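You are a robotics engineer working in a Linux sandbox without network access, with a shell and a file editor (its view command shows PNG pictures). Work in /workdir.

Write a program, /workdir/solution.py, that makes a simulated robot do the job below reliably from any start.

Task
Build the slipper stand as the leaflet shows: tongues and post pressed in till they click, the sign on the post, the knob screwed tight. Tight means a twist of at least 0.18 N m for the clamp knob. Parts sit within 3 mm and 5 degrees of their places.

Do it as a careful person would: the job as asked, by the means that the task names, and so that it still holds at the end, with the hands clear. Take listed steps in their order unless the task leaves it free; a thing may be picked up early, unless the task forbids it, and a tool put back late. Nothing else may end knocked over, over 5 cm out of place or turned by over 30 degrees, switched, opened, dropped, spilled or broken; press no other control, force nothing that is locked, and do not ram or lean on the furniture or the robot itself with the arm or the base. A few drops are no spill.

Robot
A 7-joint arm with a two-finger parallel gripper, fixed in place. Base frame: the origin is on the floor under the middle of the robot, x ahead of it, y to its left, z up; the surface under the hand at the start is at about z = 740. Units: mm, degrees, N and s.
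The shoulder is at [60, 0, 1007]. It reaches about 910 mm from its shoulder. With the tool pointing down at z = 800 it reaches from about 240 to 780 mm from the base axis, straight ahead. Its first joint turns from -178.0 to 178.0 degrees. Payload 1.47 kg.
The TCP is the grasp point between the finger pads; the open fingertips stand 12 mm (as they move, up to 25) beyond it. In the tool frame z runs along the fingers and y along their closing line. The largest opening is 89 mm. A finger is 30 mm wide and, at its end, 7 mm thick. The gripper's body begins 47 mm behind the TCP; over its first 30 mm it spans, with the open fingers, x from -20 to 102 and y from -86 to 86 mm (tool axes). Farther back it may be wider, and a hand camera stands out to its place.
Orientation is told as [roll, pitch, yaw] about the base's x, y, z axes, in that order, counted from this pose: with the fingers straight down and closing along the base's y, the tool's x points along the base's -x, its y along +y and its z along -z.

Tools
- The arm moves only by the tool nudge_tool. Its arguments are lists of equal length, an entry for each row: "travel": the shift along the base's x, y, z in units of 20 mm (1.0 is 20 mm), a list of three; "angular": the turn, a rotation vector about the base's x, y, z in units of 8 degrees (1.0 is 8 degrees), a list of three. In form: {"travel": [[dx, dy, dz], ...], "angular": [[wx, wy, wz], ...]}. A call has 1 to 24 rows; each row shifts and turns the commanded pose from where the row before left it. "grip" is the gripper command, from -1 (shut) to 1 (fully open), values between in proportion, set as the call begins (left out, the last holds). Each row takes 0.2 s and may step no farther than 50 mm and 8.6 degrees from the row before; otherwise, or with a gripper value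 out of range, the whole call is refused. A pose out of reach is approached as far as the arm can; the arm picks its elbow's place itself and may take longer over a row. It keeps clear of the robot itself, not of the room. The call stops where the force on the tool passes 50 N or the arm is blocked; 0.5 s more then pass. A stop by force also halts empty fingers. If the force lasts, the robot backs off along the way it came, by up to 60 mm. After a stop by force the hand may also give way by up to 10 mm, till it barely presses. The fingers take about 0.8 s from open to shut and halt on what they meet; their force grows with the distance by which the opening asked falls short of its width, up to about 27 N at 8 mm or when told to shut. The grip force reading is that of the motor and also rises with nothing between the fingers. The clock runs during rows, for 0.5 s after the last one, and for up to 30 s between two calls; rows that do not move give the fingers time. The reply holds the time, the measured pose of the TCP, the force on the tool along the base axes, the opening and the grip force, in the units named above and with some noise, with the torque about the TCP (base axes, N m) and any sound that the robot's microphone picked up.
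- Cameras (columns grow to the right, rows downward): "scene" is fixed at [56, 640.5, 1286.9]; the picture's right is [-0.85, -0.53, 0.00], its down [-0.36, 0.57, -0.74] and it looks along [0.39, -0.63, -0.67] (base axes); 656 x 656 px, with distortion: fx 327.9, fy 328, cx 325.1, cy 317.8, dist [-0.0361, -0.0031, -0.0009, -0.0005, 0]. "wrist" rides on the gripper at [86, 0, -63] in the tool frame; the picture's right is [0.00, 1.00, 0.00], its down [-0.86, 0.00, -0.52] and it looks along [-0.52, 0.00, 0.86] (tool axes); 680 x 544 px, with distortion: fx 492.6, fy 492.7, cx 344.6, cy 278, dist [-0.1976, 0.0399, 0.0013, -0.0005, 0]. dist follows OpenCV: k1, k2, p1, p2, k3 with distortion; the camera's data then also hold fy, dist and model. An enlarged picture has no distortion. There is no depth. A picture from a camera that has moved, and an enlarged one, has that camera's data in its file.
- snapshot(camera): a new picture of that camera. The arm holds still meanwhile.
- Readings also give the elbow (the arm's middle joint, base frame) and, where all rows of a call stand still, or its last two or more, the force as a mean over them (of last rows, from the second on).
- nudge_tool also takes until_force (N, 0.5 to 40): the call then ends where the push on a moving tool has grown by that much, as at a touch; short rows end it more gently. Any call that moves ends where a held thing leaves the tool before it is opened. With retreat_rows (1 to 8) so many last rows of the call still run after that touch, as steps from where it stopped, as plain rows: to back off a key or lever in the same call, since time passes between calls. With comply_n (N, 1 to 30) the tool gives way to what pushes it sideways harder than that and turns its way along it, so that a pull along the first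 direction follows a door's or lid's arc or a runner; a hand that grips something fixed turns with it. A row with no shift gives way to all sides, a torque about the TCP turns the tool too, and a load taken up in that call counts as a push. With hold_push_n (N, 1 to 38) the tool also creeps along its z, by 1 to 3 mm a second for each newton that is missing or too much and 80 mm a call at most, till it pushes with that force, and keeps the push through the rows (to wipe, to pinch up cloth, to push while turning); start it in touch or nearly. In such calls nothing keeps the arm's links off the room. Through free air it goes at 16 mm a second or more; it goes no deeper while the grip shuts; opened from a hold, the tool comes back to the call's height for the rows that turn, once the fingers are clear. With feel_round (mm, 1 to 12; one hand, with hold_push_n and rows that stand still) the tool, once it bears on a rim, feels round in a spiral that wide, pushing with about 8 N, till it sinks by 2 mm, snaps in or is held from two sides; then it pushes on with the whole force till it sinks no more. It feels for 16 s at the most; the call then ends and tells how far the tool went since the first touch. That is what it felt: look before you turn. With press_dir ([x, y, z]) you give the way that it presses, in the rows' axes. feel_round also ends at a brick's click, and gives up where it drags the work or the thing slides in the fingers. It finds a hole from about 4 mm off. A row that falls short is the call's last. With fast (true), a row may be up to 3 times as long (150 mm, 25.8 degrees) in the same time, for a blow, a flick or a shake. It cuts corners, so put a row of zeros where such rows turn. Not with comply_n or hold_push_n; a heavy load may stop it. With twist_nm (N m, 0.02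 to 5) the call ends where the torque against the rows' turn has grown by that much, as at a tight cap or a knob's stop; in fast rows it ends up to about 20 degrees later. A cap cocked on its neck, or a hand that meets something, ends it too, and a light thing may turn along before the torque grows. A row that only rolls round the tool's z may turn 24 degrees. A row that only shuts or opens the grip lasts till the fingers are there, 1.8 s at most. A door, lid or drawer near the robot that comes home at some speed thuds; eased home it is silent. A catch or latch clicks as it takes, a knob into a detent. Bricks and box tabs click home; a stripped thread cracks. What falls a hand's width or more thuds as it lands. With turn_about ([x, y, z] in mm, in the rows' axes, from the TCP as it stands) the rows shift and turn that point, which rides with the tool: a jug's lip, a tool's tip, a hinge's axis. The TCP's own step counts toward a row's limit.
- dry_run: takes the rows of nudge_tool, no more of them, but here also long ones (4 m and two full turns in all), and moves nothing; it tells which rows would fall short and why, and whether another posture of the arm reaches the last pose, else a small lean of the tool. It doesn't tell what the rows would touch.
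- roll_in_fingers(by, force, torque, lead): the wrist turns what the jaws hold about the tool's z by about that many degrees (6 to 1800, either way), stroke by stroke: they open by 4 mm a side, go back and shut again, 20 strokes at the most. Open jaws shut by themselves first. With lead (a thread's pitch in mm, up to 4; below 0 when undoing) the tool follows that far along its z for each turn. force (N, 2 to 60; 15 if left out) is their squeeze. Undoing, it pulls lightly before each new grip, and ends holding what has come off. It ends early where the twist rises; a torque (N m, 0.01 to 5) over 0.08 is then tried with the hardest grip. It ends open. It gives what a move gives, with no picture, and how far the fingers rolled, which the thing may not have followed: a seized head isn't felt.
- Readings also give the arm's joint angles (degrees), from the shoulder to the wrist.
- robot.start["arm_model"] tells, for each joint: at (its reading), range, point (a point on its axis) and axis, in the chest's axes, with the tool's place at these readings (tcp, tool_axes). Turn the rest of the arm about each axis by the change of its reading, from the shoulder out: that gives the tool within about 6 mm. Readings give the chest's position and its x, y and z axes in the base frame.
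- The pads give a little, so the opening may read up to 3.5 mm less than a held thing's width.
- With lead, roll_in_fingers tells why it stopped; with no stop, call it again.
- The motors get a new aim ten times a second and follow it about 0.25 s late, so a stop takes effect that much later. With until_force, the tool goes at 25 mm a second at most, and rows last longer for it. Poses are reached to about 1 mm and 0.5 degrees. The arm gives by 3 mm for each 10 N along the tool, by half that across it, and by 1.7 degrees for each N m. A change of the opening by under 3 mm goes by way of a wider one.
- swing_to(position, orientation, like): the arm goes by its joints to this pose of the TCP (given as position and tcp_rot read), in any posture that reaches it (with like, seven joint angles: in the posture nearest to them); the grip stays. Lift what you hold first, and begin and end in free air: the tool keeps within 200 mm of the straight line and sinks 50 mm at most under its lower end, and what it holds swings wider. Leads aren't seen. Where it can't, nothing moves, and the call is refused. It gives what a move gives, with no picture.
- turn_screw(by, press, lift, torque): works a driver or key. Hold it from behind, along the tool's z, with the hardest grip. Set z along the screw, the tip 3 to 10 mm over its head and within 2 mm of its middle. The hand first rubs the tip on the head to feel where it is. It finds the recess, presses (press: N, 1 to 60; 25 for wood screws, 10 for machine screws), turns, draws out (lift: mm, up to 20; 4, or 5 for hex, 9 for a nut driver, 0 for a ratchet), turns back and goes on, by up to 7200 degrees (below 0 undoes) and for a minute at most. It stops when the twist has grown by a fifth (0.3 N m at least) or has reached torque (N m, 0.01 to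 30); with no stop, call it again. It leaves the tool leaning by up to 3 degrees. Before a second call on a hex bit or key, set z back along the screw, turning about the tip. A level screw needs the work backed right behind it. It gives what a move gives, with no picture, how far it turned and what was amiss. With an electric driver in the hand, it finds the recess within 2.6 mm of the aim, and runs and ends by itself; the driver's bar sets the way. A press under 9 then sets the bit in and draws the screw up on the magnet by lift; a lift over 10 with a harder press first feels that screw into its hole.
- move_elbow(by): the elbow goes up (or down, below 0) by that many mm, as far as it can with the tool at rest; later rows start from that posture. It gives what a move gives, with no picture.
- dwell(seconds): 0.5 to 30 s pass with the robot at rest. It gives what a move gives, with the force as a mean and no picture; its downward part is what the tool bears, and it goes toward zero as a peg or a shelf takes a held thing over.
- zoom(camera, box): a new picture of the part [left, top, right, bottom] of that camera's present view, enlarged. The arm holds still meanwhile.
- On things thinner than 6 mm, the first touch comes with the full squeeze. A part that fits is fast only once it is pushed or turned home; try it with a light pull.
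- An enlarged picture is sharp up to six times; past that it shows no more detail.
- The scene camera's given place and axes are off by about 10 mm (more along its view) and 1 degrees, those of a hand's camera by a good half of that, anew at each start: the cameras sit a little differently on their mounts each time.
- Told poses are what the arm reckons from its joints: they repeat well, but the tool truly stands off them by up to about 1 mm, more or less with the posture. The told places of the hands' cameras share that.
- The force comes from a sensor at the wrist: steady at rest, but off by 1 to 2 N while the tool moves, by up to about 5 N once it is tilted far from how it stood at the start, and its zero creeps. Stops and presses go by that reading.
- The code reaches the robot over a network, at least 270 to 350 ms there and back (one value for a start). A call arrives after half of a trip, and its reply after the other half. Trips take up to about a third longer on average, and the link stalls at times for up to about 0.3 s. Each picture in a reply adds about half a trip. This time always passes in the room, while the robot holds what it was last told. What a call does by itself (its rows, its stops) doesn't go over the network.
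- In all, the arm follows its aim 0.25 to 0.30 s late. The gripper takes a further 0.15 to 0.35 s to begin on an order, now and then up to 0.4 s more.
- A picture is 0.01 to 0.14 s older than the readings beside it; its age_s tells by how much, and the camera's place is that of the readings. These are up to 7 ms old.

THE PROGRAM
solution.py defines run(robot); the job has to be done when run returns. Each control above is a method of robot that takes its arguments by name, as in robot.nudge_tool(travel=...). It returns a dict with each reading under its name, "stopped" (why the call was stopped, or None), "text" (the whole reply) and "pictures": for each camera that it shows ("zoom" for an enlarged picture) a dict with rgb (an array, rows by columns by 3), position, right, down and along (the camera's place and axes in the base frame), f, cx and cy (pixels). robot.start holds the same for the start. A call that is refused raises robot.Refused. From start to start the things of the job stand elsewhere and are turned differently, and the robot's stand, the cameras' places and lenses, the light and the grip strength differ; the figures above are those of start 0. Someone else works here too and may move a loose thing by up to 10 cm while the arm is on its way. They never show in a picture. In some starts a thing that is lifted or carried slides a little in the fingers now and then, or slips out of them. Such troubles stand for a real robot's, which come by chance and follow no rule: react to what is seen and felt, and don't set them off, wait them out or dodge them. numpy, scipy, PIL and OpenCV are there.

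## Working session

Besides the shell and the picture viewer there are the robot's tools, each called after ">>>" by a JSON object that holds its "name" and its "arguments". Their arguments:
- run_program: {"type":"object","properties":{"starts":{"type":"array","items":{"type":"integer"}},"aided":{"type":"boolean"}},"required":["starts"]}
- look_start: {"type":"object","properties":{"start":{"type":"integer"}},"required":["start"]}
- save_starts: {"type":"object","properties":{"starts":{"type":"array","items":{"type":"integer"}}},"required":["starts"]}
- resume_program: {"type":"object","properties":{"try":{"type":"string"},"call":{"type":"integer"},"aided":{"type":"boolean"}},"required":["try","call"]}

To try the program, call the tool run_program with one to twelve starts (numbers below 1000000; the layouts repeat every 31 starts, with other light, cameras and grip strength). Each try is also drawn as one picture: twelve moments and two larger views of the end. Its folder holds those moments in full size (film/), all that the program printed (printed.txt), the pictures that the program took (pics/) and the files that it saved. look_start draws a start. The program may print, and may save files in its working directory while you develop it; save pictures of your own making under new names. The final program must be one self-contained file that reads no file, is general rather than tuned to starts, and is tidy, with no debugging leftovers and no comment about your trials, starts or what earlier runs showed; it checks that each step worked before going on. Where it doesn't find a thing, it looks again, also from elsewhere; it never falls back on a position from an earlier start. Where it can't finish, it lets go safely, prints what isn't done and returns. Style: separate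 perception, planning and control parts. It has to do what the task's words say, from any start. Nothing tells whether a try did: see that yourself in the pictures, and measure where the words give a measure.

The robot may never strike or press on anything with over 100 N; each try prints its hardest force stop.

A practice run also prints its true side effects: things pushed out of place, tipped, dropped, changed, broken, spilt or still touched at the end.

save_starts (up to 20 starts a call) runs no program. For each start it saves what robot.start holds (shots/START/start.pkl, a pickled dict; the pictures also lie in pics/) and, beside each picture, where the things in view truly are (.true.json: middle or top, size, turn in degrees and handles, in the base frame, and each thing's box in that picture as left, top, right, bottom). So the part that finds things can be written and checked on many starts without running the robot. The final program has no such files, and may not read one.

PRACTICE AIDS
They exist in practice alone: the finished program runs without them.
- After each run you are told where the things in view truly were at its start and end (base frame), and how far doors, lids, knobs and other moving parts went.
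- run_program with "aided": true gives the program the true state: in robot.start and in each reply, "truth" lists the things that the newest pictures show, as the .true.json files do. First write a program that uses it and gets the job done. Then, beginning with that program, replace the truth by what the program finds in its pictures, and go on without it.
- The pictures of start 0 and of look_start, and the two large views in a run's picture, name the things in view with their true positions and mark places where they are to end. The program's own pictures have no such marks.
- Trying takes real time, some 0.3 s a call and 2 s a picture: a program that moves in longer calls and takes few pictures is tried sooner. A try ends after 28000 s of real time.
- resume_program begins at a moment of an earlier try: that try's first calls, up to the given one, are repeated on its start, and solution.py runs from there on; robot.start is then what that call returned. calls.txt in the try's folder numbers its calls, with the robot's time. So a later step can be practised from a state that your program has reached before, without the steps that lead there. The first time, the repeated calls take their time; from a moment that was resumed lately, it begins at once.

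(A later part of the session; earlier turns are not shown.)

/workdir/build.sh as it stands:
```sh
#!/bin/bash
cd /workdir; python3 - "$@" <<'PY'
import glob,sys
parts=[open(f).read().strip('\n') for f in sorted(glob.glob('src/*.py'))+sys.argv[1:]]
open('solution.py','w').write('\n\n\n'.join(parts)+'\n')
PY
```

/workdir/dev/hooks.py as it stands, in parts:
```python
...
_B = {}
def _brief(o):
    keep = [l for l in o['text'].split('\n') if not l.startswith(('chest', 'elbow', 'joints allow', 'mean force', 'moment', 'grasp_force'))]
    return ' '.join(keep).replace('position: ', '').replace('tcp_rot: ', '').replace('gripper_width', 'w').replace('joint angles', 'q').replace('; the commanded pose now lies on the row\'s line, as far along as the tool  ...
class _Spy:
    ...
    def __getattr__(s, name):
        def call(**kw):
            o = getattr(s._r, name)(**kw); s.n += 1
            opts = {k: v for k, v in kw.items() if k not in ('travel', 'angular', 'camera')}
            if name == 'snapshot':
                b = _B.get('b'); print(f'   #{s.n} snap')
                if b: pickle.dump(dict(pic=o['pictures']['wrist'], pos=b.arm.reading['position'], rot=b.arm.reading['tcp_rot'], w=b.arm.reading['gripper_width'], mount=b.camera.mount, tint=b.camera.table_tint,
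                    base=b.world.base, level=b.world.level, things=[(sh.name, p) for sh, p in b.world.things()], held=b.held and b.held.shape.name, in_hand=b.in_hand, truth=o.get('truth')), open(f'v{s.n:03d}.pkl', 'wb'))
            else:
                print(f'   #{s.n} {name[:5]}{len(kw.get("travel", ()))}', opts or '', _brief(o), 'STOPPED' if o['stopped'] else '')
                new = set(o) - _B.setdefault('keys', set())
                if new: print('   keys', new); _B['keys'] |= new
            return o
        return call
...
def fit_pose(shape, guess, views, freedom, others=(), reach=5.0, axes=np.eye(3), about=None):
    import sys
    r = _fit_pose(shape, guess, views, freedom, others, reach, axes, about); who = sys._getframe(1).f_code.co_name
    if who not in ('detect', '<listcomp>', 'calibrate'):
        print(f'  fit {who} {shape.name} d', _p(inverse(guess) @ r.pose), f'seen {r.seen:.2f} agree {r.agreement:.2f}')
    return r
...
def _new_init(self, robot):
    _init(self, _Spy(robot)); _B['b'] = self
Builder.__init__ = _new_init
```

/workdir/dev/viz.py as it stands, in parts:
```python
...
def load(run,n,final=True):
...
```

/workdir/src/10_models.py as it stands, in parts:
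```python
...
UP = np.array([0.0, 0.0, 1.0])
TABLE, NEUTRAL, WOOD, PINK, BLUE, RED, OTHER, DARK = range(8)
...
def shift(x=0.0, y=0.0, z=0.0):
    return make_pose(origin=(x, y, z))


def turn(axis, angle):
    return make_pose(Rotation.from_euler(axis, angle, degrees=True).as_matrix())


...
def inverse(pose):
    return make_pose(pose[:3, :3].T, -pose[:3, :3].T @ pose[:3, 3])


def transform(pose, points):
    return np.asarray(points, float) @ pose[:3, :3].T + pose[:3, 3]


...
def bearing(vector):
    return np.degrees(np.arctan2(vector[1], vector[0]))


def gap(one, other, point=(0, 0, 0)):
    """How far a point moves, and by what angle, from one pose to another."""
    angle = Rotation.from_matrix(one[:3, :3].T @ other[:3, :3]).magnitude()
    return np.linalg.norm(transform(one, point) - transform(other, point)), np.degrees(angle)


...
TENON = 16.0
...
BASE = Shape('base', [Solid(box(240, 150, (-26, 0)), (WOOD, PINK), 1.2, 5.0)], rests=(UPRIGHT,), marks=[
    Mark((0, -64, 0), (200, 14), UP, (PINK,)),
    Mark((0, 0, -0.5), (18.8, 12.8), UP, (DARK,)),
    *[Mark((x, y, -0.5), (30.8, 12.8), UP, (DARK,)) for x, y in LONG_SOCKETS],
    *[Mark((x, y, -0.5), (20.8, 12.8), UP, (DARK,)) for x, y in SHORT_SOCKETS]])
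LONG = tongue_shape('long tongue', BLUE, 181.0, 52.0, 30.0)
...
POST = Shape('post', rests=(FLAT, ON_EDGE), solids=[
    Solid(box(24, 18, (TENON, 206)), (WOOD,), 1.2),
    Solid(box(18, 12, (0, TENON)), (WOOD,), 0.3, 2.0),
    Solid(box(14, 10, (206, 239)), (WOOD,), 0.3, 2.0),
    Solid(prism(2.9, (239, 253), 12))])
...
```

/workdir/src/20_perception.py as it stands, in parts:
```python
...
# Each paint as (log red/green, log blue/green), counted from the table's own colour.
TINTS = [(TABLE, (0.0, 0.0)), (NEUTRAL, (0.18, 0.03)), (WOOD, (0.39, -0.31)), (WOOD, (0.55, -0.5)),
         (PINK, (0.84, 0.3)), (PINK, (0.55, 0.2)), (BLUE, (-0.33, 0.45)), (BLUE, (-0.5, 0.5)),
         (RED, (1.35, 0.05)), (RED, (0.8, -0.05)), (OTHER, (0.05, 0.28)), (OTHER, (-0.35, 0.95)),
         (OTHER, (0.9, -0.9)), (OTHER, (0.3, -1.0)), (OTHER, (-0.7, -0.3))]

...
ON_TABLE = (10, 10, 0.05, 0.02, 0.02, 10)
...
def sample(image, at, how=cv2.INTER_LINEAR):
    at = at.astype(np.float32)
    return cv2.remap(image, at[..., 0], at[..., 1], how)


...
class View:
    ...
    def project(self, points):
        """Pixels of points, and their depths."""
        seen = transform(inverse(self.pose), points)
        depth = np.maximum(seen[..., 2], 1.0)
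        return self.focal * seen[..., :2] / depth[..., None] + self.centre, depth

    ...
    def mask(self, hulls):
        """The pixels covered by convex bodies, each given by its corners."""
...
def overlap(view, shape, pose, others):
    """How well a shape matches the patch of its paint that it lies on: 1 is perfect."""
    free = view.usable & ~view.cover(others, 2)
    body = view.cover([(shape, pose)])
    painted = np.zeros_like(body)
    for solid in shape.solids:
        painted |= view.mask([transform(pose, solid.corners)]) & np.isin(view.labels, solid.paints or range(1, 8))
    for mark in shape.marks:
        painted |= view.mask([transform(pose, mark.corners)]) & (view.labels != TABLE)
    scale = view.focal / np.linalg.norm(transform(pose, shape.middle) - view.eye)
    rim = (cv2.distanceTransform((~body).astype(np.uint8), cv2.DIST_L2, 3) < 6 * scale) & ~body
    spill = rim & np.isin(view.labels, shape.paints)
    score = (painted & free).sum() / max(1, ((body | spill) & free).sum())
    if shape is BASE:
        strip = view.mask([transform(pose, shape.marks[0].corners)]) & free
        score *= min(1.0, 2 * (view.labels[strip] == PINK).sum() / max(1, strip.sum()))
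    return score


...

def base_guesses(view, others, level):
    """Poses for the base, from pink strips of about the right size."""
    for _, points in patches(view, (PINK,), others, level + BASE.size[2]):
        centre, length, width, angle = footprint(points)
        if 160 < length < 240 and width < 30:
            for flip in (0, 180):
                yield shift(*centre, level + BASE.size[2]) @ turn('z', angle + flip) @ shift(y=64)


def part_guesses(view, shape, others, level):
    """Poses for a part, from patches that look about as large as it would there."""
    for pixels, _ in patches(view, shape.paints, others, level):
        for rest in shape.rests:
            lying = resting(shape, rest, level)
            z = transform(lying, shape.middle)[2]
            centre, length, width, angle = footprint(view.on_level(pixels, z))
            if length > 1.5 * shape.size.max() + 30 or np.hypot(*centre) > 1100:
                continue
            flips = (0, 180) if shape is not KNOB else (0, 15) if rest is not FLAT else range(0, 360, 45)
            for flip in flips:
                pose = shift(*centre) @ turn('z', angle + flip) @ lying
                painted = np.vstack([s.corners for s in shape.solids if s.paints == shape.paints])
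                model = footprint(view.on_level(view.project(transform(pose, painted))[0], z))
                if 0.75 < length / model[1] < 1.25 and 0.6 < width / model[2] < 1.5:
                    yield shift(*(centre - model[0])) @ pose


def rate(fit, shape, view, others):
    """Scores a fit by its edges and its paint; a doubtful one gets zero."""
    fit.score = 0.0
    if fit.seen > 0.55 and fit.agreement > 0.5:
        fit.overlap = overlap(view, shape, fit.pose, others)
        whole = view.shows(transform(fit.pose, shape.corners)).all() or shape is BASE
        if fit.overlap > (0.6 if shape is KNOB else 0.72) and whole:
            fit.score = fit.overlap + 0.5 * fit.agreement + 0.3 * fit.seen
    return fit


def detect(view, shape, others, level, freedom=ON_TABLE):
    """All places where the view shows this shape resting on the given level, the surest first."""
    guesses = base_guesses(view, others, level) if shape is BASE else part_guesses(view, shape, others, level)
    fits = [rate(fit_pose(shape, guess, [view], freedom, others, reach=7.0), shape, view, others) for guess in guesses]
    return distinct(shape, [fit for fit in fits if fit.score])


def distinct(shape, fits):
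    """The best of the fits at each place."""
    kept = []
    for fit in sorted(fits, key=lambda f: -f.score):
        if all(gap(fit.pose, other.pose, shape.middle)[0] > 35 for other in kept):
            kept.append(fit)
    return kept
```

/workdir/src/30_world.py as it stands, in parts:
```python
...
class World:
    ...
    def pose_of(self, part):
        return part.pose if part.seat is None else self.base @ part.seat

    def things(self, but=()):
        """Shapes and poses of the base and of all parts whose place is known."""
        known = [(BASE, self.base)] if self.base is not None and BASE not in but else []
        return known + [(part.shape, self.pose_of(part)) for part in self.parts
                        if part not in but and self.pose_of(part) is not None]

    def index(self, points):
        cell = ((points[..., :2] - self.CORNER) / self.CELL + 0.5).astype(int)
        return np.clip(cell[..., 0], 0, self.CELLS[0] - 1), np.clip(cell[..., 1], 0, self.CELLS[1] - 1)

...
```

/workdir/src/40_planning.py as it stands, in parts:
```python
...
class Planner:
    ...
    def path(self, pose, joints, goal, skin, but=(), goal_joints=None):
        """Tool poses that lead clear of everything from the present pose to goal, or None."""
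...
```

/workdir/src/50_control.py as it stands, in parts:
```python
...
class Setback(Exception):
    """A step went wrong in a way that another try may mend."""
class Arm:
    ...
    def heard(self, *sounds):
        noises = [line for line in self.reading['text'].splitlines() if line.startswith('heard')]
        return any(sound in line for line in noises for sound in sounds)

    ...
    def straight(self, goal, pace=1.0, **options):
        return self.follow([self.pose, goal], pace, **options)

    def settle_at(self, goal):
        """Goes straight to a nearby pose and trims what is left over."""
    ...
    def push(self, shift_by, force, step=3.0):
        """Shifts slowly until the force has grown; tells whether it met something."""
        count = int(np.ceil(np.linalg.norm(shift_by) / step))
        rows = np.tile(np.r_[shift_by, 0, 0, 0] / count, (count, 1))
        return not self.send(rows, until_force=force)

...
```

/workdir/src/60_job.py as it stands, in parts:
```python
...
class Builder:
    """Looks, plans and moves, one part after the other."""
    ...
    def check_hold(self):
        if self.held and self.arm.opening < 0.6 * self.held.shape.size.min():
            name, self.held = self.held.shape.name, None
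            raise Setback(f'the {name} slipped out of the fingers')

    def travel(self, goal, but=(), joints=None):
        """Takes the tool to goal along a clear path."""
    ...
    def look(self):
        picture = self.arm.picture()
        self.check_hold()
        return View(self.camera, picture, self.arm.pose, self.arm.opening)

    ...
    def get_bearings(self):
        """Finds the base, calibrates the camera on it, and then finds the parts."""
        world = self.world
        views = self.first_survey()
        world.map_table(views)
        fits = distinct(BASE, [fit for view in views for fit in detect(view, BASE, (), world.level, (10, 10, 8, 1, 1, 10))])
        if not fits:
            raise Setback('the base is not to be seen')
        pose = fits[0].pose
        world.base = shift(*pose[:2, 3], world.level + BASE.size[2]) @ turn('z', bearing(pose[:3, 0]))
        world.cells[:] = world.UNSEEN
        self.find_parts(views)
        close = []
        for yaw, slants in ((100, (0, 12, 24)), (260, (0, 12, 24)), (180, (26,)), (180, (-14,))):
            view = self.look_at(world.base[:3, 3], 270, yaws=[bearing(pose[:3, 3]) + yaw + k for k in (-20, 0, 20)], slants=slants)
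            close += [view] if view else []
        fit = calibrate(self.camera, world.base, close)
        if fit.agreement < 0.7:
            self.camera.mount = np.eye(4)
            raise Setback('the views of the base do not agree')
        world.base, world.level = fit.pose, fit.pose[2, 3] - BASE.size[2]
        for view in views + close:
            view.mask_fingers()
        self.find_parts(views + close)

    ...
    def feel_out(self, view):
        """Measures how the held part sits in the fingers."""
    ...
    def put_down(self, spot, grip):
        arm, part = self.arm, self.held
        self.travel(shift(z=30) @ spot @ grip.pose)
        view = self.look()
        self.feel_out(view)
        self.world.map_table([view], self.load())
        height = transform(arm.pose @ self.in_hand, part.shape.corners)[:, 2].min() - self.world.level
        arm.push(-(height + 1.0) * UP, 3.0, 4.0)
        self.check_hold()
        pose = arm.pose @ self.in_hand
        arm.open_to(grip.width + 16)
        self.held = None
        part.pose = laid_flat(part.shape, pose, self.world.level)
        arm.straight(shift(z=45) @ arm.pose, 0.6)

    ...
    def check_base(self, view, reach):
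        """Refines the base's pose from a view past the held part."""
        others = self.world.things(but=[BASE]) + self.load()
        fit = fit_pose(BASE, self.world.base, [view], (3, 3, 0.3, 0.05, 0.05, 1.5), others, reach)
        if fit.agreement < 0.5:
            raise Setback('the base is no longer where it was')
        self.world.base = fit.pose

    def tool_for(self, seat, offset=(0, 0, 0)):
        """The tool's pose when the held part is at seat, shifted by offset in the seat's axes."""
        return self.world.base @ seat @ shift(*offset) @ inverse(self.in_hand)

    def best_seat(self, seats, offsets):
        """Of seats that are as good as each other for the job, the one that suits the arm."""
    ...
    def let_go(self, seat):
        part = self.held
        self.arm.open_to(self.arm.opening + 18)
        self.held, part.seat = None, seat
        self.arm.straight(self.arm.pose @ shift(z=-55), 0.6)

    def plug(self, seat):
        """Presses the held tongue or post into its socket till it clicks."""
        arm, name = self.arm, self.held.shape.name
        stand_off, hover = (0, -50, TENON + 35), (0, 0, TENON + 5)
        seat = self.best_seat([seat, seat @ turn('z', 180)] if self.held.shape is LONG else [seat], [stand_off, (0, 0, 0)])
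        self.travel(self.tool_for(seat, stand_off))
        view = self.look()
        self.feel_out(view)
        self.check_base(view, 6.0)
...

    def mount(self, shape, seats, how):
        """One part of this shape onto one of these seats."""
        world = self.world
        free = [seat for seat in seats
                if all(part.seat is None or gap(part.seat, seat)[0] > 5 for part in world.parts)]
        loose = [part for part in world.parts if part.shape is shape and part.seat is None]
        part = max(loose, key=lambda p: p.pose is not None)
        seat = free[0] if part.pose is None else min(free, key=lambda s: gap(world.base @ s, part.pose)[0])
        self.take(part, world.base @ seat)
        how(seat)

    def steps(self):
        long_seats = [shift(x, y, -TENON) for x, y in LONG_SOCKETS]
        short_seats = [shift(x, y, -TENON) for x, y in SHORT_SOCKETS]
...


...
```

View /workdir/pics/a.png

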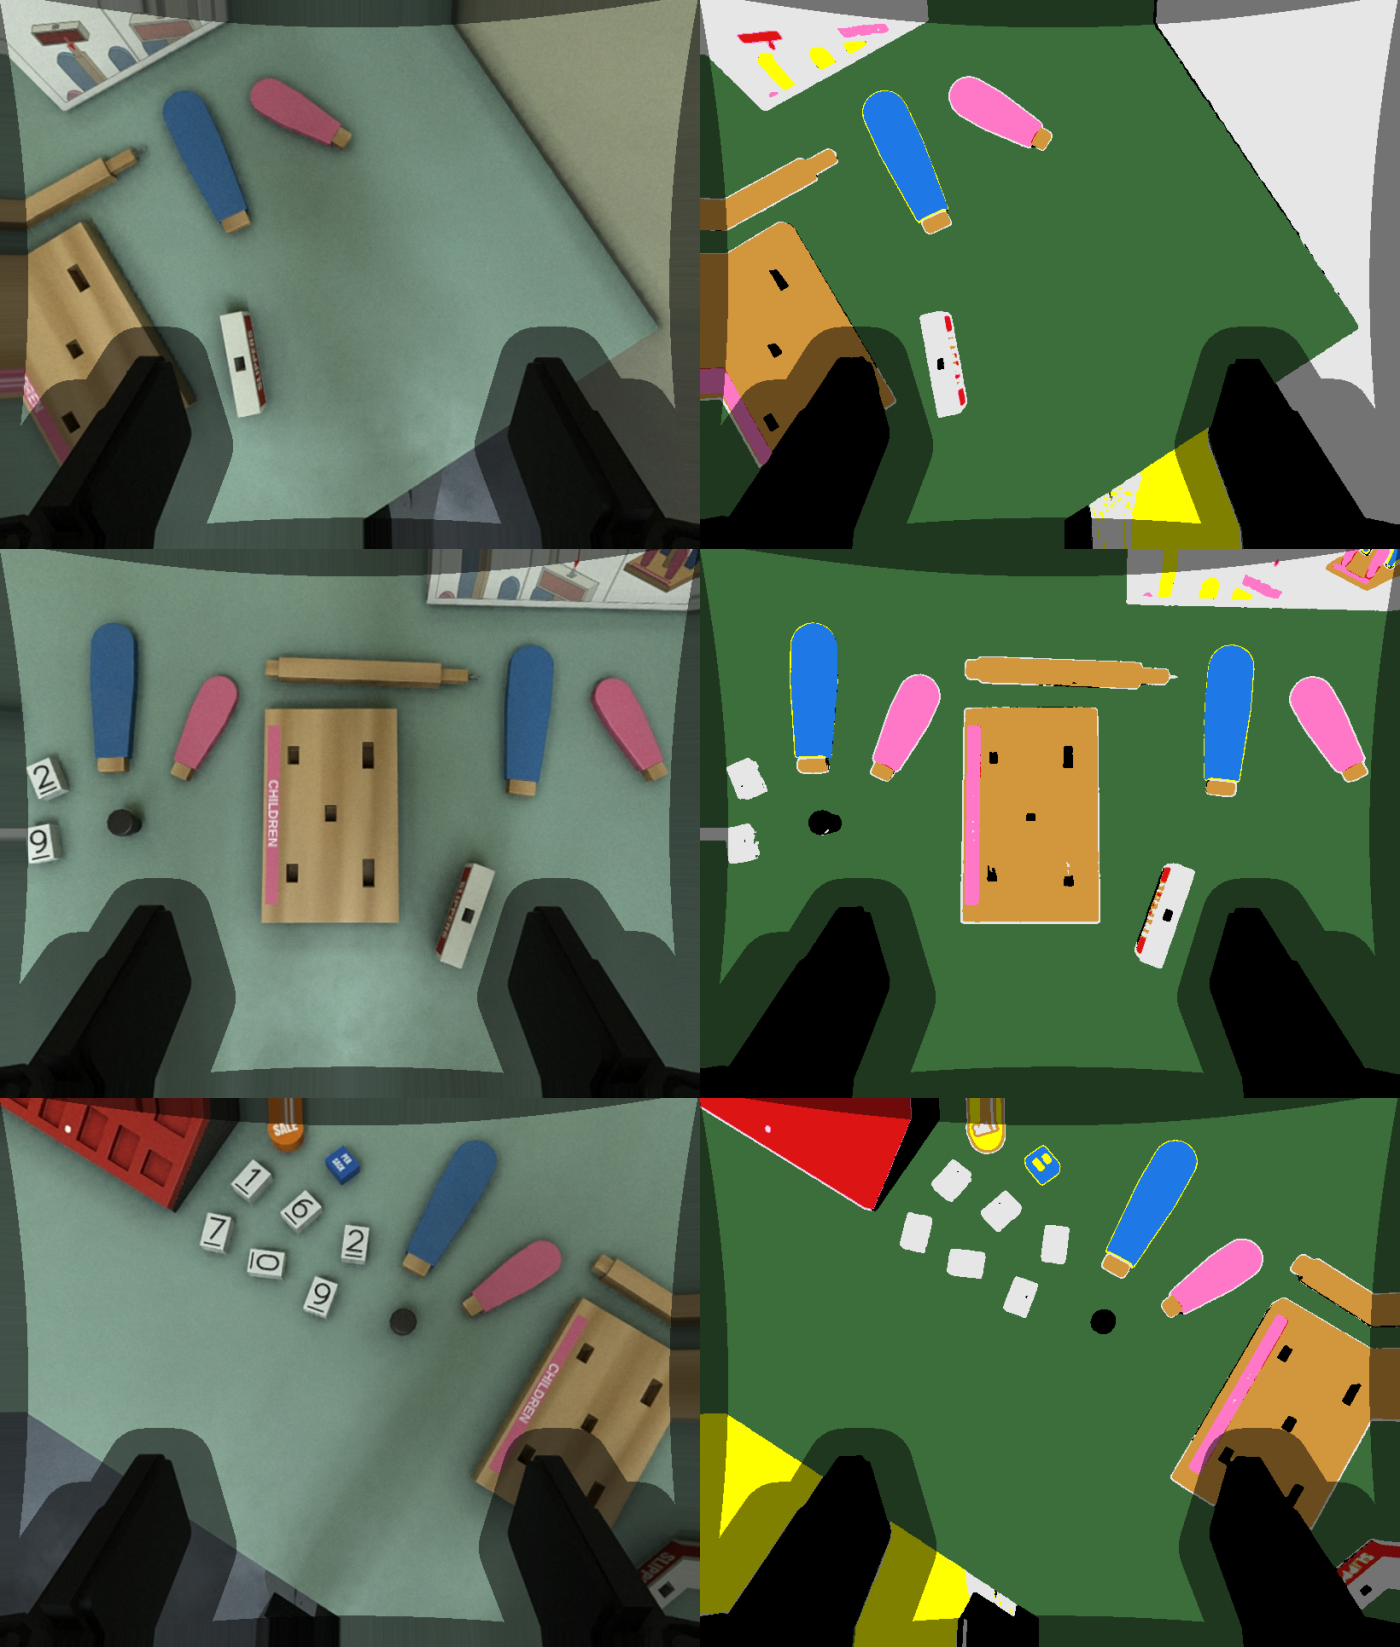

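```bash
cd /workdir; python3 - <<'E'
p='src/20_perception.py'; s=open(p).read()
s=s.replace("""TINTS = [(TABLE, (0.0, 0.0)), (NEUTRAL, (0.18, 0.03)), (WOOD, (0.39, -0.31)), (WOOD, (0.55, -0.5)),
         (PINK, (0.84, 0.3)), (PINK, (0.55, 0.2)), (BLUE, (-0.33, 0.45)), (BLUE, (-0.5, 0.5)),
         (RED, (1.35, 0.05)), (RED, (0.8, -0.05)), (OTHER, (0.05, 0.28)), (OTHER, (-0.35, 0.95)),
         (OTHER, (0.9, -0.9)), (OTHER, (0.3, -1.0)), (OTHER, (-0.7, -0.3))]""",
"""TINTS = [(TABLE, (0.0, 0.0)), (NEUTRAL, (0.18, 0.03)), (WOOD, (0.36, -0.21)), (WOOD, (0.39, -0.31)),
         (WOOD, (0.55, -0.5)), (PINK, (0.84, 0.3)), (PINK, (0.55, 0.2)), (BLUE, (-0.1, 0.34)), (BLUE, (-0.33, 0.45)),
         (BLUE, (-0.5, 0.5)), (RED, (1.35, 0.05)), (RED, (0.8, -0.05)), (OTHER, (0.11, 0.25)), (OTHER, (-0.35, 0.95)),
         (OTHER, (0.9, -0.9)), (OTHER, (0.3, -1.0)), (OTHER, (-0.7, -0.3))]""")
a=s.index("def base_guesses"); b=s.index("def part_guesses")
s=s[:a]+'''def find_base(views, level):
    """A rough pose for the base: where its plan, a wooden board with a pink strip, best matches the views."""
    cell, corner, top = 4.0, np.array([100.0, -800.0]), level + BASE.size[2]
    grid = np.dstack([*(np.indices((230, 400)) * cell + corner[:, None, None]), np.full((230, 400), top)])
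    votes = np.zeros((3, 230, 400), np.float32)
    for view in views:
        pixels, depth = view.project(grid)
        seen = sample(np.where(view.usable, view.labels, OTHER).astype(np.uint8) + 1, pixels, cv2.INTER_NEAREST)
        votes += [(seen == paint + 1) & (depth > 20) for paint in (TABLE, WOOD, PINK)]
    table, wood, pink = votes / np.maximum(votes.sum(0), 1)
    around = np.moveaxis(np.indices((85, 85)) - 42, 0, -1) * cell
    best = (0.45, None)
    for heading in range(0, 360, 4):
        x, y = np.moveaxis(around @ turn('z', heading)[:2, :2], -1, 0)
        strip, board = (np.abs(x) < 100) & (np.abs(y + 64) < 7), (np.abs(x) < 120) & (np.abs(y) < 75)
        rim = (np.abs(x) < 135) & (np.abs(y) < 90) & ~board
        match = sum(cv2.filter2D(image, -1, (weight * zone / zone.sum()).astype(np.float32), borderType=cv2.BORDER_CONSTANT)
                    for image, zone, weight in ((wood - table, board & ~strip, 0.6), (table - wood, rim, 0.25), (pink, strip, 0.25)))
        if match.max() > best[0]:
            place = np.array(np.unravel_index(match.argmax(), match.shape)) * cell + corner
            best = (match.max(), shift(*place, top) @ turn('z', heading))
    return best[1]


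'''+s[b:]
s=s.replace("""    score = (painted & free).sum() / max(1, ((body | spill) & free).sum())
    if shape is BASE:
        strip = view.mask([transform(pose, shape.marks[0].corners)]) & free
        score *= min(1.0, 2 * (view.labels[strip] == PINK).sum() / max(1, strip.sum()))
    return score
""","""    return (painted & free).sum() / max(1, ((body | spill) & free).sum())
""")
s=s.replace(".all() or shape is BASE",".all()")
s=s.replace("""    guesses = base_guesses(view, others, level) if shape is BASE else part_guesses(view, shape, others, level)
""","""    guesses = part_guesses(view, shape, others, level)
""")
open(p,'w').write(s)

p='src/60_job.py'; s=open(p).read()
s=s.replace("""        fits = distinct(BASE, [fit for view in views for fit in detect(view, BASE, (), world.level, (10, 10, 8, 1, 1, 10))])
        if not fits:
            raise Setback('the base is not to be seen')
        pose = fits[0].pose
        world.base = shift(*pose[:2, 3], world.level + BASE.size[2]) @ turn('z', bearing(pose[:3, 0]))
        world.cells[:] = world.UNSEEN
""","""        pose = find_base(views, world.level)
        if pose is None:
            raise Setback('the base is not to be seen')
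        world.base = fit_pose(BASE, pose, views, ON_TABLE, reach=12.0).pose
""")
s=s.replace("arm.push(-(height + 1.0) * UP, 3.0, 4.0)","arm.push(-(height + 2.5) * UP, 3.0, 4.0)")
a=s.index("    def plug(self"); b=s.index("    def mount(self")
s=s[:a]+'''    def height_over(self, seat):
        return self.arm.pose[2, 3] - self.tool_for(seat)[2, 3]

    def press(self, seat, force):
        """Pushes the held part down to its seat, or till that force is met."""
        self.arm.push(-(max(self.height_over(seat), 0) + 0.3 * force) * UP, force, 2.0)
        self.check_hold()

    def touch_up(self, view, level):
        """The part's foot is known to bear on this level, which tells its distance from the camera."""
        pose = view.tool @ self.in_hand
        sight = pose[:3, 3] - view.eye
        error = np.clip(level - pose[2, 3], -3, 3)
        self.in_hand = inverse(view.tool) @ shift(*(sight * error / sight[2])) @ pose

    def plug(self, seat):
        """Presses the held tongue or post into its socket till it clicks."""
        arm, name = self.arm, self.held.shape.name
        stand_off, hover = (0, -50, TENON + 35), (0, 0, TENON + 4)
        seat = self.best_seat([seat, seat @ turn('z', 180)] if self.held.shape is LONG else [seat], [stand_off, (0, 0, 0)])
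        self.travel(self.tool_for(seat, stand_off))
        view = self.look()
        self.feel_out(view)
        self.check_base(view, 6.0)
        for _ in range(3):
            arm.settle_at(self.tool_for(seat, hover))
            view = self.look()
            self.feel_out(view)
            self.check_base(view, 2.5)
            if max(gap(arm.pose @ self.in_hand, self.world.base @ seat @ shift(*hover))) < 2.0:
                break
        for attempt in range(5):
            arm.settle_at(self.tool_for(seat, hover))
            for force in (7.0, 13.0):
                self.press(seat, force)
                if arm.heard('snap', 'click'):
                    return self.let_go(seat)
                if self.height_over(seat) > TENON - 2.5:
                    break
            view = self.look()
            self.feel_out(view)
            self.check_base(view, 2.5)
            if abs(self.height_over(seat) - TENON) < 3:
                self.touch_up(view, self.world.base[2, 3] - 0.3)
            arm.straight(shift(z=hover[2] - self.height_over(seat)) @ arm.pose, 0.2)
        raise Setback(f'the {name} does not click in')

    def mounted(self, shape):
        return next(part for part in self.world.parts if part.shape is shape and part.seat is not None)

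    def check_seat(self, part, views, reach):
        """Refines how a mounted part sits on the base."""
        world = self.world
        pose = world.pose_of(part)
        fit = fit_pose(part.shape, pose, views, (0.7, 0.7, 0.5, 1, 1, 1.5), world.things(but=[part]) + self.load(), reach,
                       about=pose[:3, 3])
        if fit.agreement < 0.5:
            raise Setback(f'the {part.shape.name} is not where it should be')
        part.seat = inverse(world.base) @ fit.pose

    def hang_sign(self, height):
        arm, post = self.arm, self.mounted(POST)
        seats = [shift(z=height) @ turn('z', angle) for angle in (0, 180)]
        on_post = inverse(post.seat) @ self.best_seat([post.seat @ seat for seat in seats], [(0, 0, 0), (0, 0, 70)])
        views = []
        for side in (45, -45):
            self.travel(self.tool_for(post.seat @ on_post, (0, 0, 65)) @ shift(-25, side))
            views.append(self.look())
            self.feel_out(views[-1])
            self.check_base(views[-1], 6.0)
            self.check_seat(post, views[-1:], 6.0)
        seat = post.seat @ on_post
        arm.settle_at(self.tool_for(seat, (0, 0, 60)))
        self.look()
        arm.settle_at(self.tool_for(seat, (0, 0, 52)))
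        self.press(seat, 6.0)
        print('HEIGHT', self.height_over(seat))
        self.look()
        if self.height_over(seat) > 2.5:
            raise Setback('the sign does not go down on the post')
        self.let_go(seat)

    def screw_knob(self, height):
        arm, post = self.arm, self.mounted(POST)
        seats = [shift(z=height) @ turn('z', angle) for angle in range(0, 360, 30)]
        seat = self.best_seat([post.seat @ seat for seat in seats], [(0, 0, 0), (0, 0, 40)])
        self.travel(self.tool_for(seat, (0, 0, 45)))
        view = self.look()
        self.feel_out(view)
        self.check_base(view, 6.0)
        arm.settle_at(self.tool_for(seat, (0, 0, 26)))
        view = self.look()
        self.feel_out(view)
        self.check_base(view, 3.0)
        arm.settle_at(self.tool_for(seat, (0, 0, 16)))
        self.look()
        self.press(seat, 4.0)
        print('HEIGHT', self.height_over(seat))
        self.look()

'''+s[b:]
s=s.replace("""        how(seat)
""","""        how(seat if how == self.plug else seat[2, 3] + TENON)
""")
open(p,'w').write(s)

p='dev/hooks.py'; s=open(p).read()
s+='''
def save_state(b):
    pickle.dump(dict(mount=b.camera.mount, tint=b.camera.table_tint, cells=b.world.cells, base=b.world.base, level=b.world.level,
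        parts=[(p.pose, p.seat) for p in b.world.parts], held=b.held and b.world.parts.index(b.held), in_hand=b.in_hand,
        start={k: v for k, v in b.first.items() if k != 'pictures'}, reading={k: v for k, v in b.arm.reading.items() if k != 'pictures'}), open(f's{b.robot.n:03d}.pkl', 'wb'))
def load_state(robot, path):
    d = pickle.load(open(path, 'rb')); now = robot.start; robot.start = d['start']
    b = Builder(robot); b.arm.reading = now if 'position' in now else d['reading']
    b.camera.mount, b.camera.table_tint, b.world.cells, b.world.base, b.world.level = d['mount'], d['tint'], d['cells'], d['base'], d['level']
    for p, (pose, seat) in zip(b.world.parts, d['parts']): p.pose, p.seat = pose, seat
    b.held = None if d['held'] is None else b.world.parts[d['held']]; b.in_hand = d['in_hand']; b.robot.n = int(path[-7:-4])
    return b
def _saving(name):
    f = getattr(Builder, name)
    def g(self, *a, **k):
        print('==', name, getattr(a[0], 'name', '') if a else '', 'at call', self.robot.n); save_state(self)
        return f(self, *a, **k)
    setattr(Builder, name, g)
for _n in ('mount', 'plug', 'hang_sign', 'screw_knob'): _saving(_n)
'''
s=s.replace("_B['b'] = self","_B['b'] = self; self.first = robot.start")
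s=s.replace("""                new = set(o) - _B.setdefault('keys', set())
                if new: print('   keys', new); _B['keys'] |= new
""","")
s=s.replace("""'joints allow', 'mean force', 'moment', 'grasp_force'""","""'joints allow', 'force' if 'mean force' in o else '$', 'grasp_force' if o['gripper_width'] > 60 else '$', '$' if _B.get('knob') else 'moment'""").replace(".replace('position: ', '')",".replace('mean force','mf').replace('grasp_force','g').replace('position: ', '')")
open(p,'w').write(s)
E
cat > dev/run_a.py <<'E'
def run(robot):
    b = Builder(robot)
    b.get_bearings()
    for step in b.steps():
        b.mount(*step)
    save_state(b)
E
cat > /tmp/t.py <<'E'
import sys; sys.path.insert(0,'/workdir/dev')
from viz import *
import time
vs=[load(9,n) for n in (2,4,6)]; t=time.time(); p=S.find_base(vs,740); print(p,time.time()-t)
f=S.fit_pose(S.BASE,p,vs,S.ON_TABLE,reach=12.); print(f.pose,f.agreement)
E
./build.sh dev/hooks.py dev/run_a.py; python3 /tmp/t.py
```

```text
[[ -1.  -0.   0. 540.]
 [  0.  -1.   0.  28.]
 [  0.   0.   1. 766.]
 [  0.   0.   0.   1.]] 2.413254976272583
  fit <module> base d [ 0.43  0.91 -0.01  0.   -0.    0.24] seen 0.64 agree 0.63
[[ -1.     0.     0.   539.57]
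 [ -0.    -1.     0.    27.09]
 [  0.     0.     1.   765.99]
 [  0.     0.     0.     1.  ]] 0.63240945
```

>>> {"name": "run_program", "arguments": {"starts": [6], "aided": true}}

```text
start 6: the program crashed; ended at 416 s after 184 calls; force stops 0; side effects: stand short is still touched; picture: runs/010_start6/film.png
truly, at the start (base frame, mm): slipper stand base middle [535.0, 26.0, 753.0], turned -180.0 degrees; slipper sign middle [425.0, -123.0, 758.0], turned 160.0 degrees; short tongue middle [640.0, -325.0, 746.0], turned -63.0 degrees; short tongue middle [638.0, 177.0, 746.0], turned -114.0 degrees; long tongue middle [675.0, 285.0, 746.0], turned -87.0 degrees; long tongue middle [650.0, -203.0, 746.0], turned -96.0 degrees; stand post middle [705.0, -22.0, 749.0], turned 178.0 degrees; clamp knob middle [523.0, 259.0, 754.0], turned -93.0 degrees; slipper stand leaflet middle [887.0, -299.0, 873.0], turned -91.0 degrees
truly, at the end (base frame, mm): slipper stand base middle [535.0, 26.0, 753.0], turned -179.0 degrees; slipper sign middle [425.0, -123.0, 758.0], turned 160.0 degrees; short tongue middle [469.0, 68.0, 835.0], turned -178.0 degrees; short tongue middle [601.0, 68.0, 815.0], turned -178.0 degrees; long tongue middle [602.0, -16.0, 840.0], turned 0.0 degrees; long tongue middle [470.0, -17.0, 840.0], turned 0.0 degrees; stand post middle [535.0, 26.0, 876.0], turned -179.0 degrees; clamp knob middle [523.0, 259.0, 754.0], turned -93.0 degrees; small nine tile middle [500.0, 355.0, 749.0], turned -78.0 degrees; small two tile middle [575.0, 355.0, 749.0], turned -65.0 degrees; small zero tile middle [500.0, 430.0, 749.0], turned -155.0 degrees; small six tile middle [575.0, 430.0, 749.0], turned -105.0 degrees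; per sack tile middle [650.0, 420.0, 748.0], turned -110.0 degrees; small seven tile middle [500.0, 500.0, 749.0], turned -70.0 degrees; small one tile middle [575.0, 500.0, 749.0], turned -98.0 degrees
0.3] w: 44.0 g: 21.7 q: [-84.1, -34.0, 108.8, 124.4, -7.0, 61.1, -63.6] stopped in row 6: touch STOPPED
   #176 snap
  fit feel_out short tongue d [-0.01  0.18  0.28  0.07  0.03 -0.01] seen 0.73 agree 0.90
  fit check_base base d [ 0.04  0.19  0.08  0.01 -0.   -0.01] seen 0.29 agree 0.96
   #177 nudge4  t: 405.9 [468.3, 90.5, 871.3] [0.3, -41.7, -89.1] mf: [0.6, -0.44, -1.87] w: 44.0 g: 21.5 q: [-83.5, -33.6, 108.1, 124.4, -7.4, 61.5, -63.6] 
   #178 nudge4 {'until_force': 8} t: 407.6 [468.0, 90.4, 872.0] [0.0, -41.3, -88.4] mf: [0.47, -0.31, -1.82] w: 44.0 g: 22.1 q: [-83.3, -33.0, 107.8, 124.7, -7.6, 61.3, -64.1] 
   #179 nudge12 {'until_force': 7.0} t: 409.6 [468.6, 90.6, 867.3] [0.0, -41.2, -88.4] force: [0.4, -0.1, -0.7] w: 44.0 g: 21.6 q: [-84.0, -33.6, 108.6, 124.7, -7.2, 60.7, -64.1] stopped in row 6: touch STOPPED
   #180 snap
  fit feel_out short tongue d [ 0.19 -0.08  0.07 -0.12 -0.05 -0.11] seen 0.74 agree 0.91
  fit check_base base d [ 0.17 -0.01  0.01  0.   -0.    0.01] seen 0.30 agree 0.94
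   #181 nudge4  t: 411.9 [468.1, 90.6, 871.7] [0.0, -41.3, -88.4] mf: [0.57, -0.24, -1.91] w: 44.0 g: 22.0 q: [-83.3, -33.1, 107.9, 124.7, -7.5, 61.2, -64.1] 
   #182 nudge12 {'until_force': 7.0} t: 413.8 [468.9, 90.9, 867.5] [0.0, -41.2, -88.3] force: [0.3, 0.0, -0.8] w: 44.0 g: 21.8 q: [-84.0, -33.6, 108.6, 124.7, -7.1, 60.7, -64.1] stopped in row 5: touch STOPPED
   #183 snap
  fit feel_out short tongue d [ 0.38  0.04 -0.13 -0.01 -0.02 -0.39] seen 0.74 agree 0.93
  fit check_base base d [ 0.03  0.08  0.02  0.   -0.   -0.01] seen 0.29 agree 0.94
   #184 nudge4  t: 416.1 [468.5, 90.6, 871.1] [0.0, -41.3, -88.4] mf: [0.54, -0.35, -1.86] w: 44.0 g: 21.8 q: [-83.5, -33.2, 108.0, 124.6, -7.4, 61.1, -64.2] 
Traceback (most recent call last):
  File "solution.py", line 1536, in run
    b.mount(*step)
    ~~~~~~~^^^^^^^
  File "solution.py", line 1527, in g
    return f(self, *a, **k)
  File "solution.py", line 1449, in mount
    how(seat if how == self.plug else seat[2, 3] + TENON)
    ~~~^^^^^^^^^^^^^^^^^^^^^^^^^^^^^^^^^^^^^^^^^^^^^^^^^^
  File "solution.py", line 1527, in g
    return f(self, *a, **k)
  File "solution.py", line 1385, in plug
    raise Setback(f'the {name} does not click in')
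<run_path>.Setback: the short tongue does not click in
```

```bash
cd /workdir; cat > dev/log.sh <<'E'
#!/bin/bash
# usage: log.sh run from to  (call numbers); compact log
awk -v a=$2 -v b=$3 '{ if (match($0,/^   #[0-9]+/)) n=substr($0,5,RLENGTH-4)+0; if (n>=a && n<=b) print }' /workdir/runs/$(printf %03d $1)_*/printed.txt | grep -v ' snap$' | sed -E "s/ +/ /g; s/'//g; s/until_force/uf/; s/stopped in row [0-9]+: touch //; s/ t: [0-9.]+//; s/nudge/n/; s/ g: [0-9.]+//; s/([0-9]\.[0-9]{2})[0-9]+/\1/g" | cut -c1-${4:-190}
E
chmod +x dev/log.sh; grep -E '^==|heard' runs/010_start6/printed.txt | cut -c1-200; dev/log.sh 10 33 48; echo; dev/log.sh 10 60 125 | grep -v 'fit check' | grep -E 'uf|fit|==|move'
```

```text
== mount long tongue at call 14
== plug  at call 36
   #56 nudge12 {'until_force': 7.0} t: 130.3 [601.3, -37.5, 880.7] [-0.5, -41.9, 89.8] force: [0.2, 1.2, 3.1] w: 52.0 g: 22.3 q: [-6.0, 29.8, -16.2, 97.4, 48.0, 78.1, 48.1] heard: snap 
== mount long tongue at call 58
== plug  at call 78
   #87 nudge12 {'until_force': 7.0} t: 201.5 [469.6, -38.8, 879.4] [-0.3, -42.1, 89.8] force: [2.1, 0.7, -1.9] w: 52.0 g: 21.7 q: [-18.1, 8.7, -6.7, 126.6, 41.4, 70.9, 42.1] heard: snap stopped in row
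== mount post at call 89
== plug  at call 97
   #103 nudge12 {'until_force': 7.0} t: 241.1 [535.0, 46.2, 879.5] [-0.4, -40.8, -89.3] force: [0.0, 0.2, 3.9] w: 24.0 g: 21.7 q: [13.4, 18.9, 9.4, 112.5, -42.3, 73.1, -46.1] heard: snap 
== mount short tongue at call 105
== plug  at call 126
   #135 nudge11 {'until_force': 7.0} t: 316.0 [600.5, 91.3, 852.3] [-0.7, -42.4, -88.2] force: [-1.7, -3.5, 4.5] w: 44.0 g: 22.1 q: [6.9, 37.5, 23.1, 91.4, -50.9, 83.5, -43.1] heard: snap 
== mount short tongue at call 137
== plug  at call 157
 #33 n4 [407.1, -339.5, 797.7] [0.1, 48.0, -156.4] mf: [1.19, -0.5, 0.36] w: 78.1 q: [-43.2, 23.3, -19.2, 126.3, 74.0, 58.6, -141.6] 
 #34 n10 {uf: 5} [407.4, -340.5, 767.4] [0.1, 48.0, -155.9] mf: [1.05, -0.06, 0.36] w: 78.1 q: [-44.2, 28.4, -18.1, 124.6, 76.8, 58.5, -145.5] 
 #35 n1 {grip: -1.0} [407.5, -340.6, 767.6] [0.2, 48.0, -155.8] mf: [1.12, 0.03, 0.25] w: 52.0 q: [-44.2, 28.3, -18.1, 124.6, 76.8, 58.5, -145.5] 
 #36 n5 [406.7, -340.4, 797.6] [0.1, 48.0, -155.9] mf: [1.22, -0.12, -0.5] w: 52.0 q: [-43.5, 23.6, -19.1, 125.9, 73.6, 58.9, -141.7] 
== plug at call 36
 #37 n22 [602.4, -85.9, 929.3] [-0.1, -42.0, 90.7] mf: [1.0, 0.56, -0.13] w: 52.0 q: [-10.4, 31.0, -18.5, 87.6, 45.2, 88.8, 49.3] 
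 fit feel_out long tongue d [-2.23 2.36 -1.54 -0.23 0.35 1.56] seen 0.68 agree 0.99
 fit check_base base d [-0.06 -0.03 -0.09 0. 0.01 -0.03] seen 0.52 agree 0.93
 #39 n6 {uf: 8} [601.7, -39.1, 901.2] [-0.6, -42.3, 89.1] mf: [1.07, 0.5, -0.4] w: 52.0 q: [-5.9, 28.1, -16.9, 96.9, 47.9, 79.8, 49.8] 
 #40 n4 {uf: 8} [601.9, -39.0, 899.7] [-0.6, -42.2, 89.1] mf: [0.75, 0.4, -0.16] w: 52.0 q: [-5.9, 28.2, -16.9, 97.0, 48.0, 79.7, 49.7] 
 #41 n4 {uf: 8} [600.7, -40.0, 900.6] [-0.2, -42.3, 89.0] mf: [0.98, 0.65, -0.22] w: 52.0 q: [-6.1, 28.3, -16.9, 96.7, 47.7, 80.2, 49.8] 
 fit feel_out long tongue d [ 0.82 0.63 -0.9 0.43 -0.2 -0.85] seen 0.68 agree 1.00
 fit check_base base d [ 0.09 -0.1 -0.12 0. 0.01 0.1 ] seen 0.49 agree 0.91
 #43 n4 {uf: 8} [602.2, -38.9, 901.1] [-0.1, -41.5, 89.9] mf: [1.1, 0.79, -0.27] w: 52.0 q: [-5.7, 28.6, -16.9, 95.7, 46.8, 80.4, 50.0] 
 #44 n11 {uf: 7.0} [602.6, -39.3, 896.6] [0.0, -41.7, 90.0] force: [0.6, 0.3, 0.7] w: 52.0 q: [-6.0, 29.1, -16.7, 95.7, 47.0, 80.3, 49.6] STOPPED
 fit feel_out long tongue d [-0.59 -0.54 0.73 0.03 0.05 0.39] seen 0.68 agree 0.93
 fit check_base base d [ 0.29 0.13 0.05 -0. 0.01 -0.05] seen 0.46 agree 0.93
 #46 n4 [602.6, -38.0, 900.9] [0.0, -41.6, 90.0] mf: [1.02, 0.68, -0.18] w: 52.0 q: [-5.8, 28.7, -16.7, 95.6, 46.8, 80.6, 50.1] 
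 #47 n4 {uf: 8} [602.1, -39.2, 901.0] [-0.6, -41.9, 89.8] mf: [1.04, 0.65, -0.2] w: 52.0 q: [-6.0, 28.3, -16.8, 96.4, 47.3, 80.1, 49.6] 
 #48 n4 {uf: 8} [601.3, -38.1, 900.7] [0.0, -41.6, 89.4] mf: [1.26, 0.61, -0.3] w: 52.0 q: [-5.7, 28.3, -16.8, 96.4, 47.0, 80.0, 50.2] 

 fit sight long tongue d [ 0.5 0.01 -1.43 0. 0.07 0. ] seen 1.00 agree 0.94
 #63 n10 {uf: 5} [680.6, -205.2, 763.8] [0.0, 0.1, 173.9] mf: [0.64, -0.25, -0.12] w: 78.1 q: [-8.7, 50.8, -13.6, 77.1, 13.2, 53.5, -19.3] 
 fit feel_out long tongue d [ 1.7 1.47 0.04 -0.05 -0.19 -0.81] seen 0.42 agree 0.96
 #68 n8 {uf: 3.0} [612.1, -208.1, 763.7] [0.0, -0.1, 84.1] force: [0.4, -0.2, 0.5] w: 52.0 q: [5.1, 42.9, -30.6, 97.2, 28.2, 47.8, 57.7] STOPPED
 fit sight long tongue d [-0.12 0. 1.22 -0. -0.17 0. ] seen 0.85 agree 0.99
 #76 n9 {uf: 5} [610.3, -215.7, 767.6] [0.0, 48.1, -95.6] mf: [1.25, 0.51, 0.54] w: 78.4 q: [-44.3, 59.7, 13.0, 67.8, 29.6, 81.3, -131.5] 
== plug at call 78
 fit feel_out long tongue d [-1.84 2.48 -0.48 -0.17 0.24 1.29] seen 0.67 agree 1.00
 #82 n6 {uf: 8} [469.0, -39.5, 899.2] [-0.2, -42.0, 89.2] mf: [1.07, 0.56, -0.24] w: 52.0 q: [-18.2, 6.3, -6.9, 126.2, 40.6, 72.8, 44.4] 
 fit feel_out long tongue d [ 0.17 0.2 -0.45 0.24 -0.14 -0.21] seen 0.66 agree 1.00
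 #84 n4 {uf: 8} [470.0, -39.1, 899.8] [-0.2, -42.0, 89.2] mf: [0.94, 0.67, -0.49] w: 52.0 q: [-18.2, 6.3, -6.8, 126.0, 40.6, 72.8, 44.6] 
 #85 n4 {uf: 8} [469.6, -40.7, 900.2] [-0.2, -41.9, 89.7] mf: [1.01, 0.38, -0.32] w: 52.0 q: [-18.2, 6.5, -6.9, 125.6, 40.2, 73.3, 44.3] 
 #86 n4 {uf: 8} [470.1, -38.9, 900.4] [-0.2, -41.9, 89.7] mf: [0.82, 0.56, -0.4] w: 52.0 q: [-18.1, 6.5, -6.8, 125.7, 40.3, 73.1, 44.4] 
 #87 n12 {uf: 7.0} [469.6, -38.8, 879.4] [-0.3, -42.1, 89.8] force: [2.1, 0.7, -1.9] w: 52.0 q: [-18.1, 8.7, -6.7, 126.6, 41.4, 70.9, 42.1] heard: snap STOPPED
== mount post at call 89
 fit sight post d [-0.26 0. 1. 0. -0.11 -0. ] seen 0.62 agree 1.00
 #95 n10 {uf: 5} [704.1, -23.5, 770.2] [0.0, 48.1, -91.4] mf: [1.35, 0.8, 0.49] w: 49.9 q: [-23.8, 61.2, 12.1, 65.6, 37.2, 72.8, -122.6] 
== plug at call 97
 fit feel_out post d [ 0.32 2.15 -1.64 1.8 0.12 -0.07] seen 0.43 agree 0.97
 #100 n6 {uf: 8} [534.4, 45.4, 901.3] [0.3, -40.5, -89.7] mf: [0.55, -0.23, -1.79] w: 24.0 q: [13.2, 16.3, 9.6, 112.3, -41.5, 74.6, -47.7] 
 fit feel_out post d [ 0.68 -0.74 0.4 -0.49 -0.11 -0.05] seen 0.42 agree 0.93
 #102 n4 {uf: 8} [534.7, 45.4, 900.9] [-0.3, -40.8, -89.4] mf: [0.47, -0.46, -1.93] w: 24.0 q: [13.3, 16.8, 9.6, 111.8, -41.5, 75.1, -48.0] 
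 #103 n12 {uf: 7.0} [535.0, 46.2, 879.5] [-0.4, -40.8, -89.3] force: [0.0, 0.2, 3.9] w: 24.0 q: [13.4, 18.9, 9.4, 112.5, -42.3, 73.1, -46.1] heard: snap 
== mount short tongue at call 105
 fit sight short tongue d [ 0.75 0.01 0.48 0. -0.04 -0. ] seen 1.00 agree 0.92
 #110 n9 {uf: 5} [664.6, 166.4, 765.9] [0.1, 0.0, 156.4] mf: [0.48, -0.11, -0.45] w: 70.1 q: [14.1, 44.3, 1.7, 86.8, -1.7, 48.9, 40.1] 
 fit feel_out short tongue d [ 2.2 2.17 -0.67 -0.01 -0.72 -0.84] seen 0.40 agree 0.93
 #116 n8 {uf: 3.0} [631.4, -210.5, 766.1] [-0.3, 0.0, 63.8] force: [0.6, 0.1, -0.1] w: 44.0 q: [-6.3, 42.3, -16.9, 92.8, 15.5, 46.9, 86.5] STOPPED
 fit sight short tongue d [-0.88 0. 1.51 0. 0.55 0. ] seen 1.00 agree 0.95
 #124 n9 {uf: 5} [626.9, -217.6, 768.6] [-0.3, 48.1, -116.2] mf: [1.32, 0.39, 0.27] w: 70.1 q: [-57.9, 54.1, 30.0, 86.8, 27.8, 57.1, -119.0] 
```

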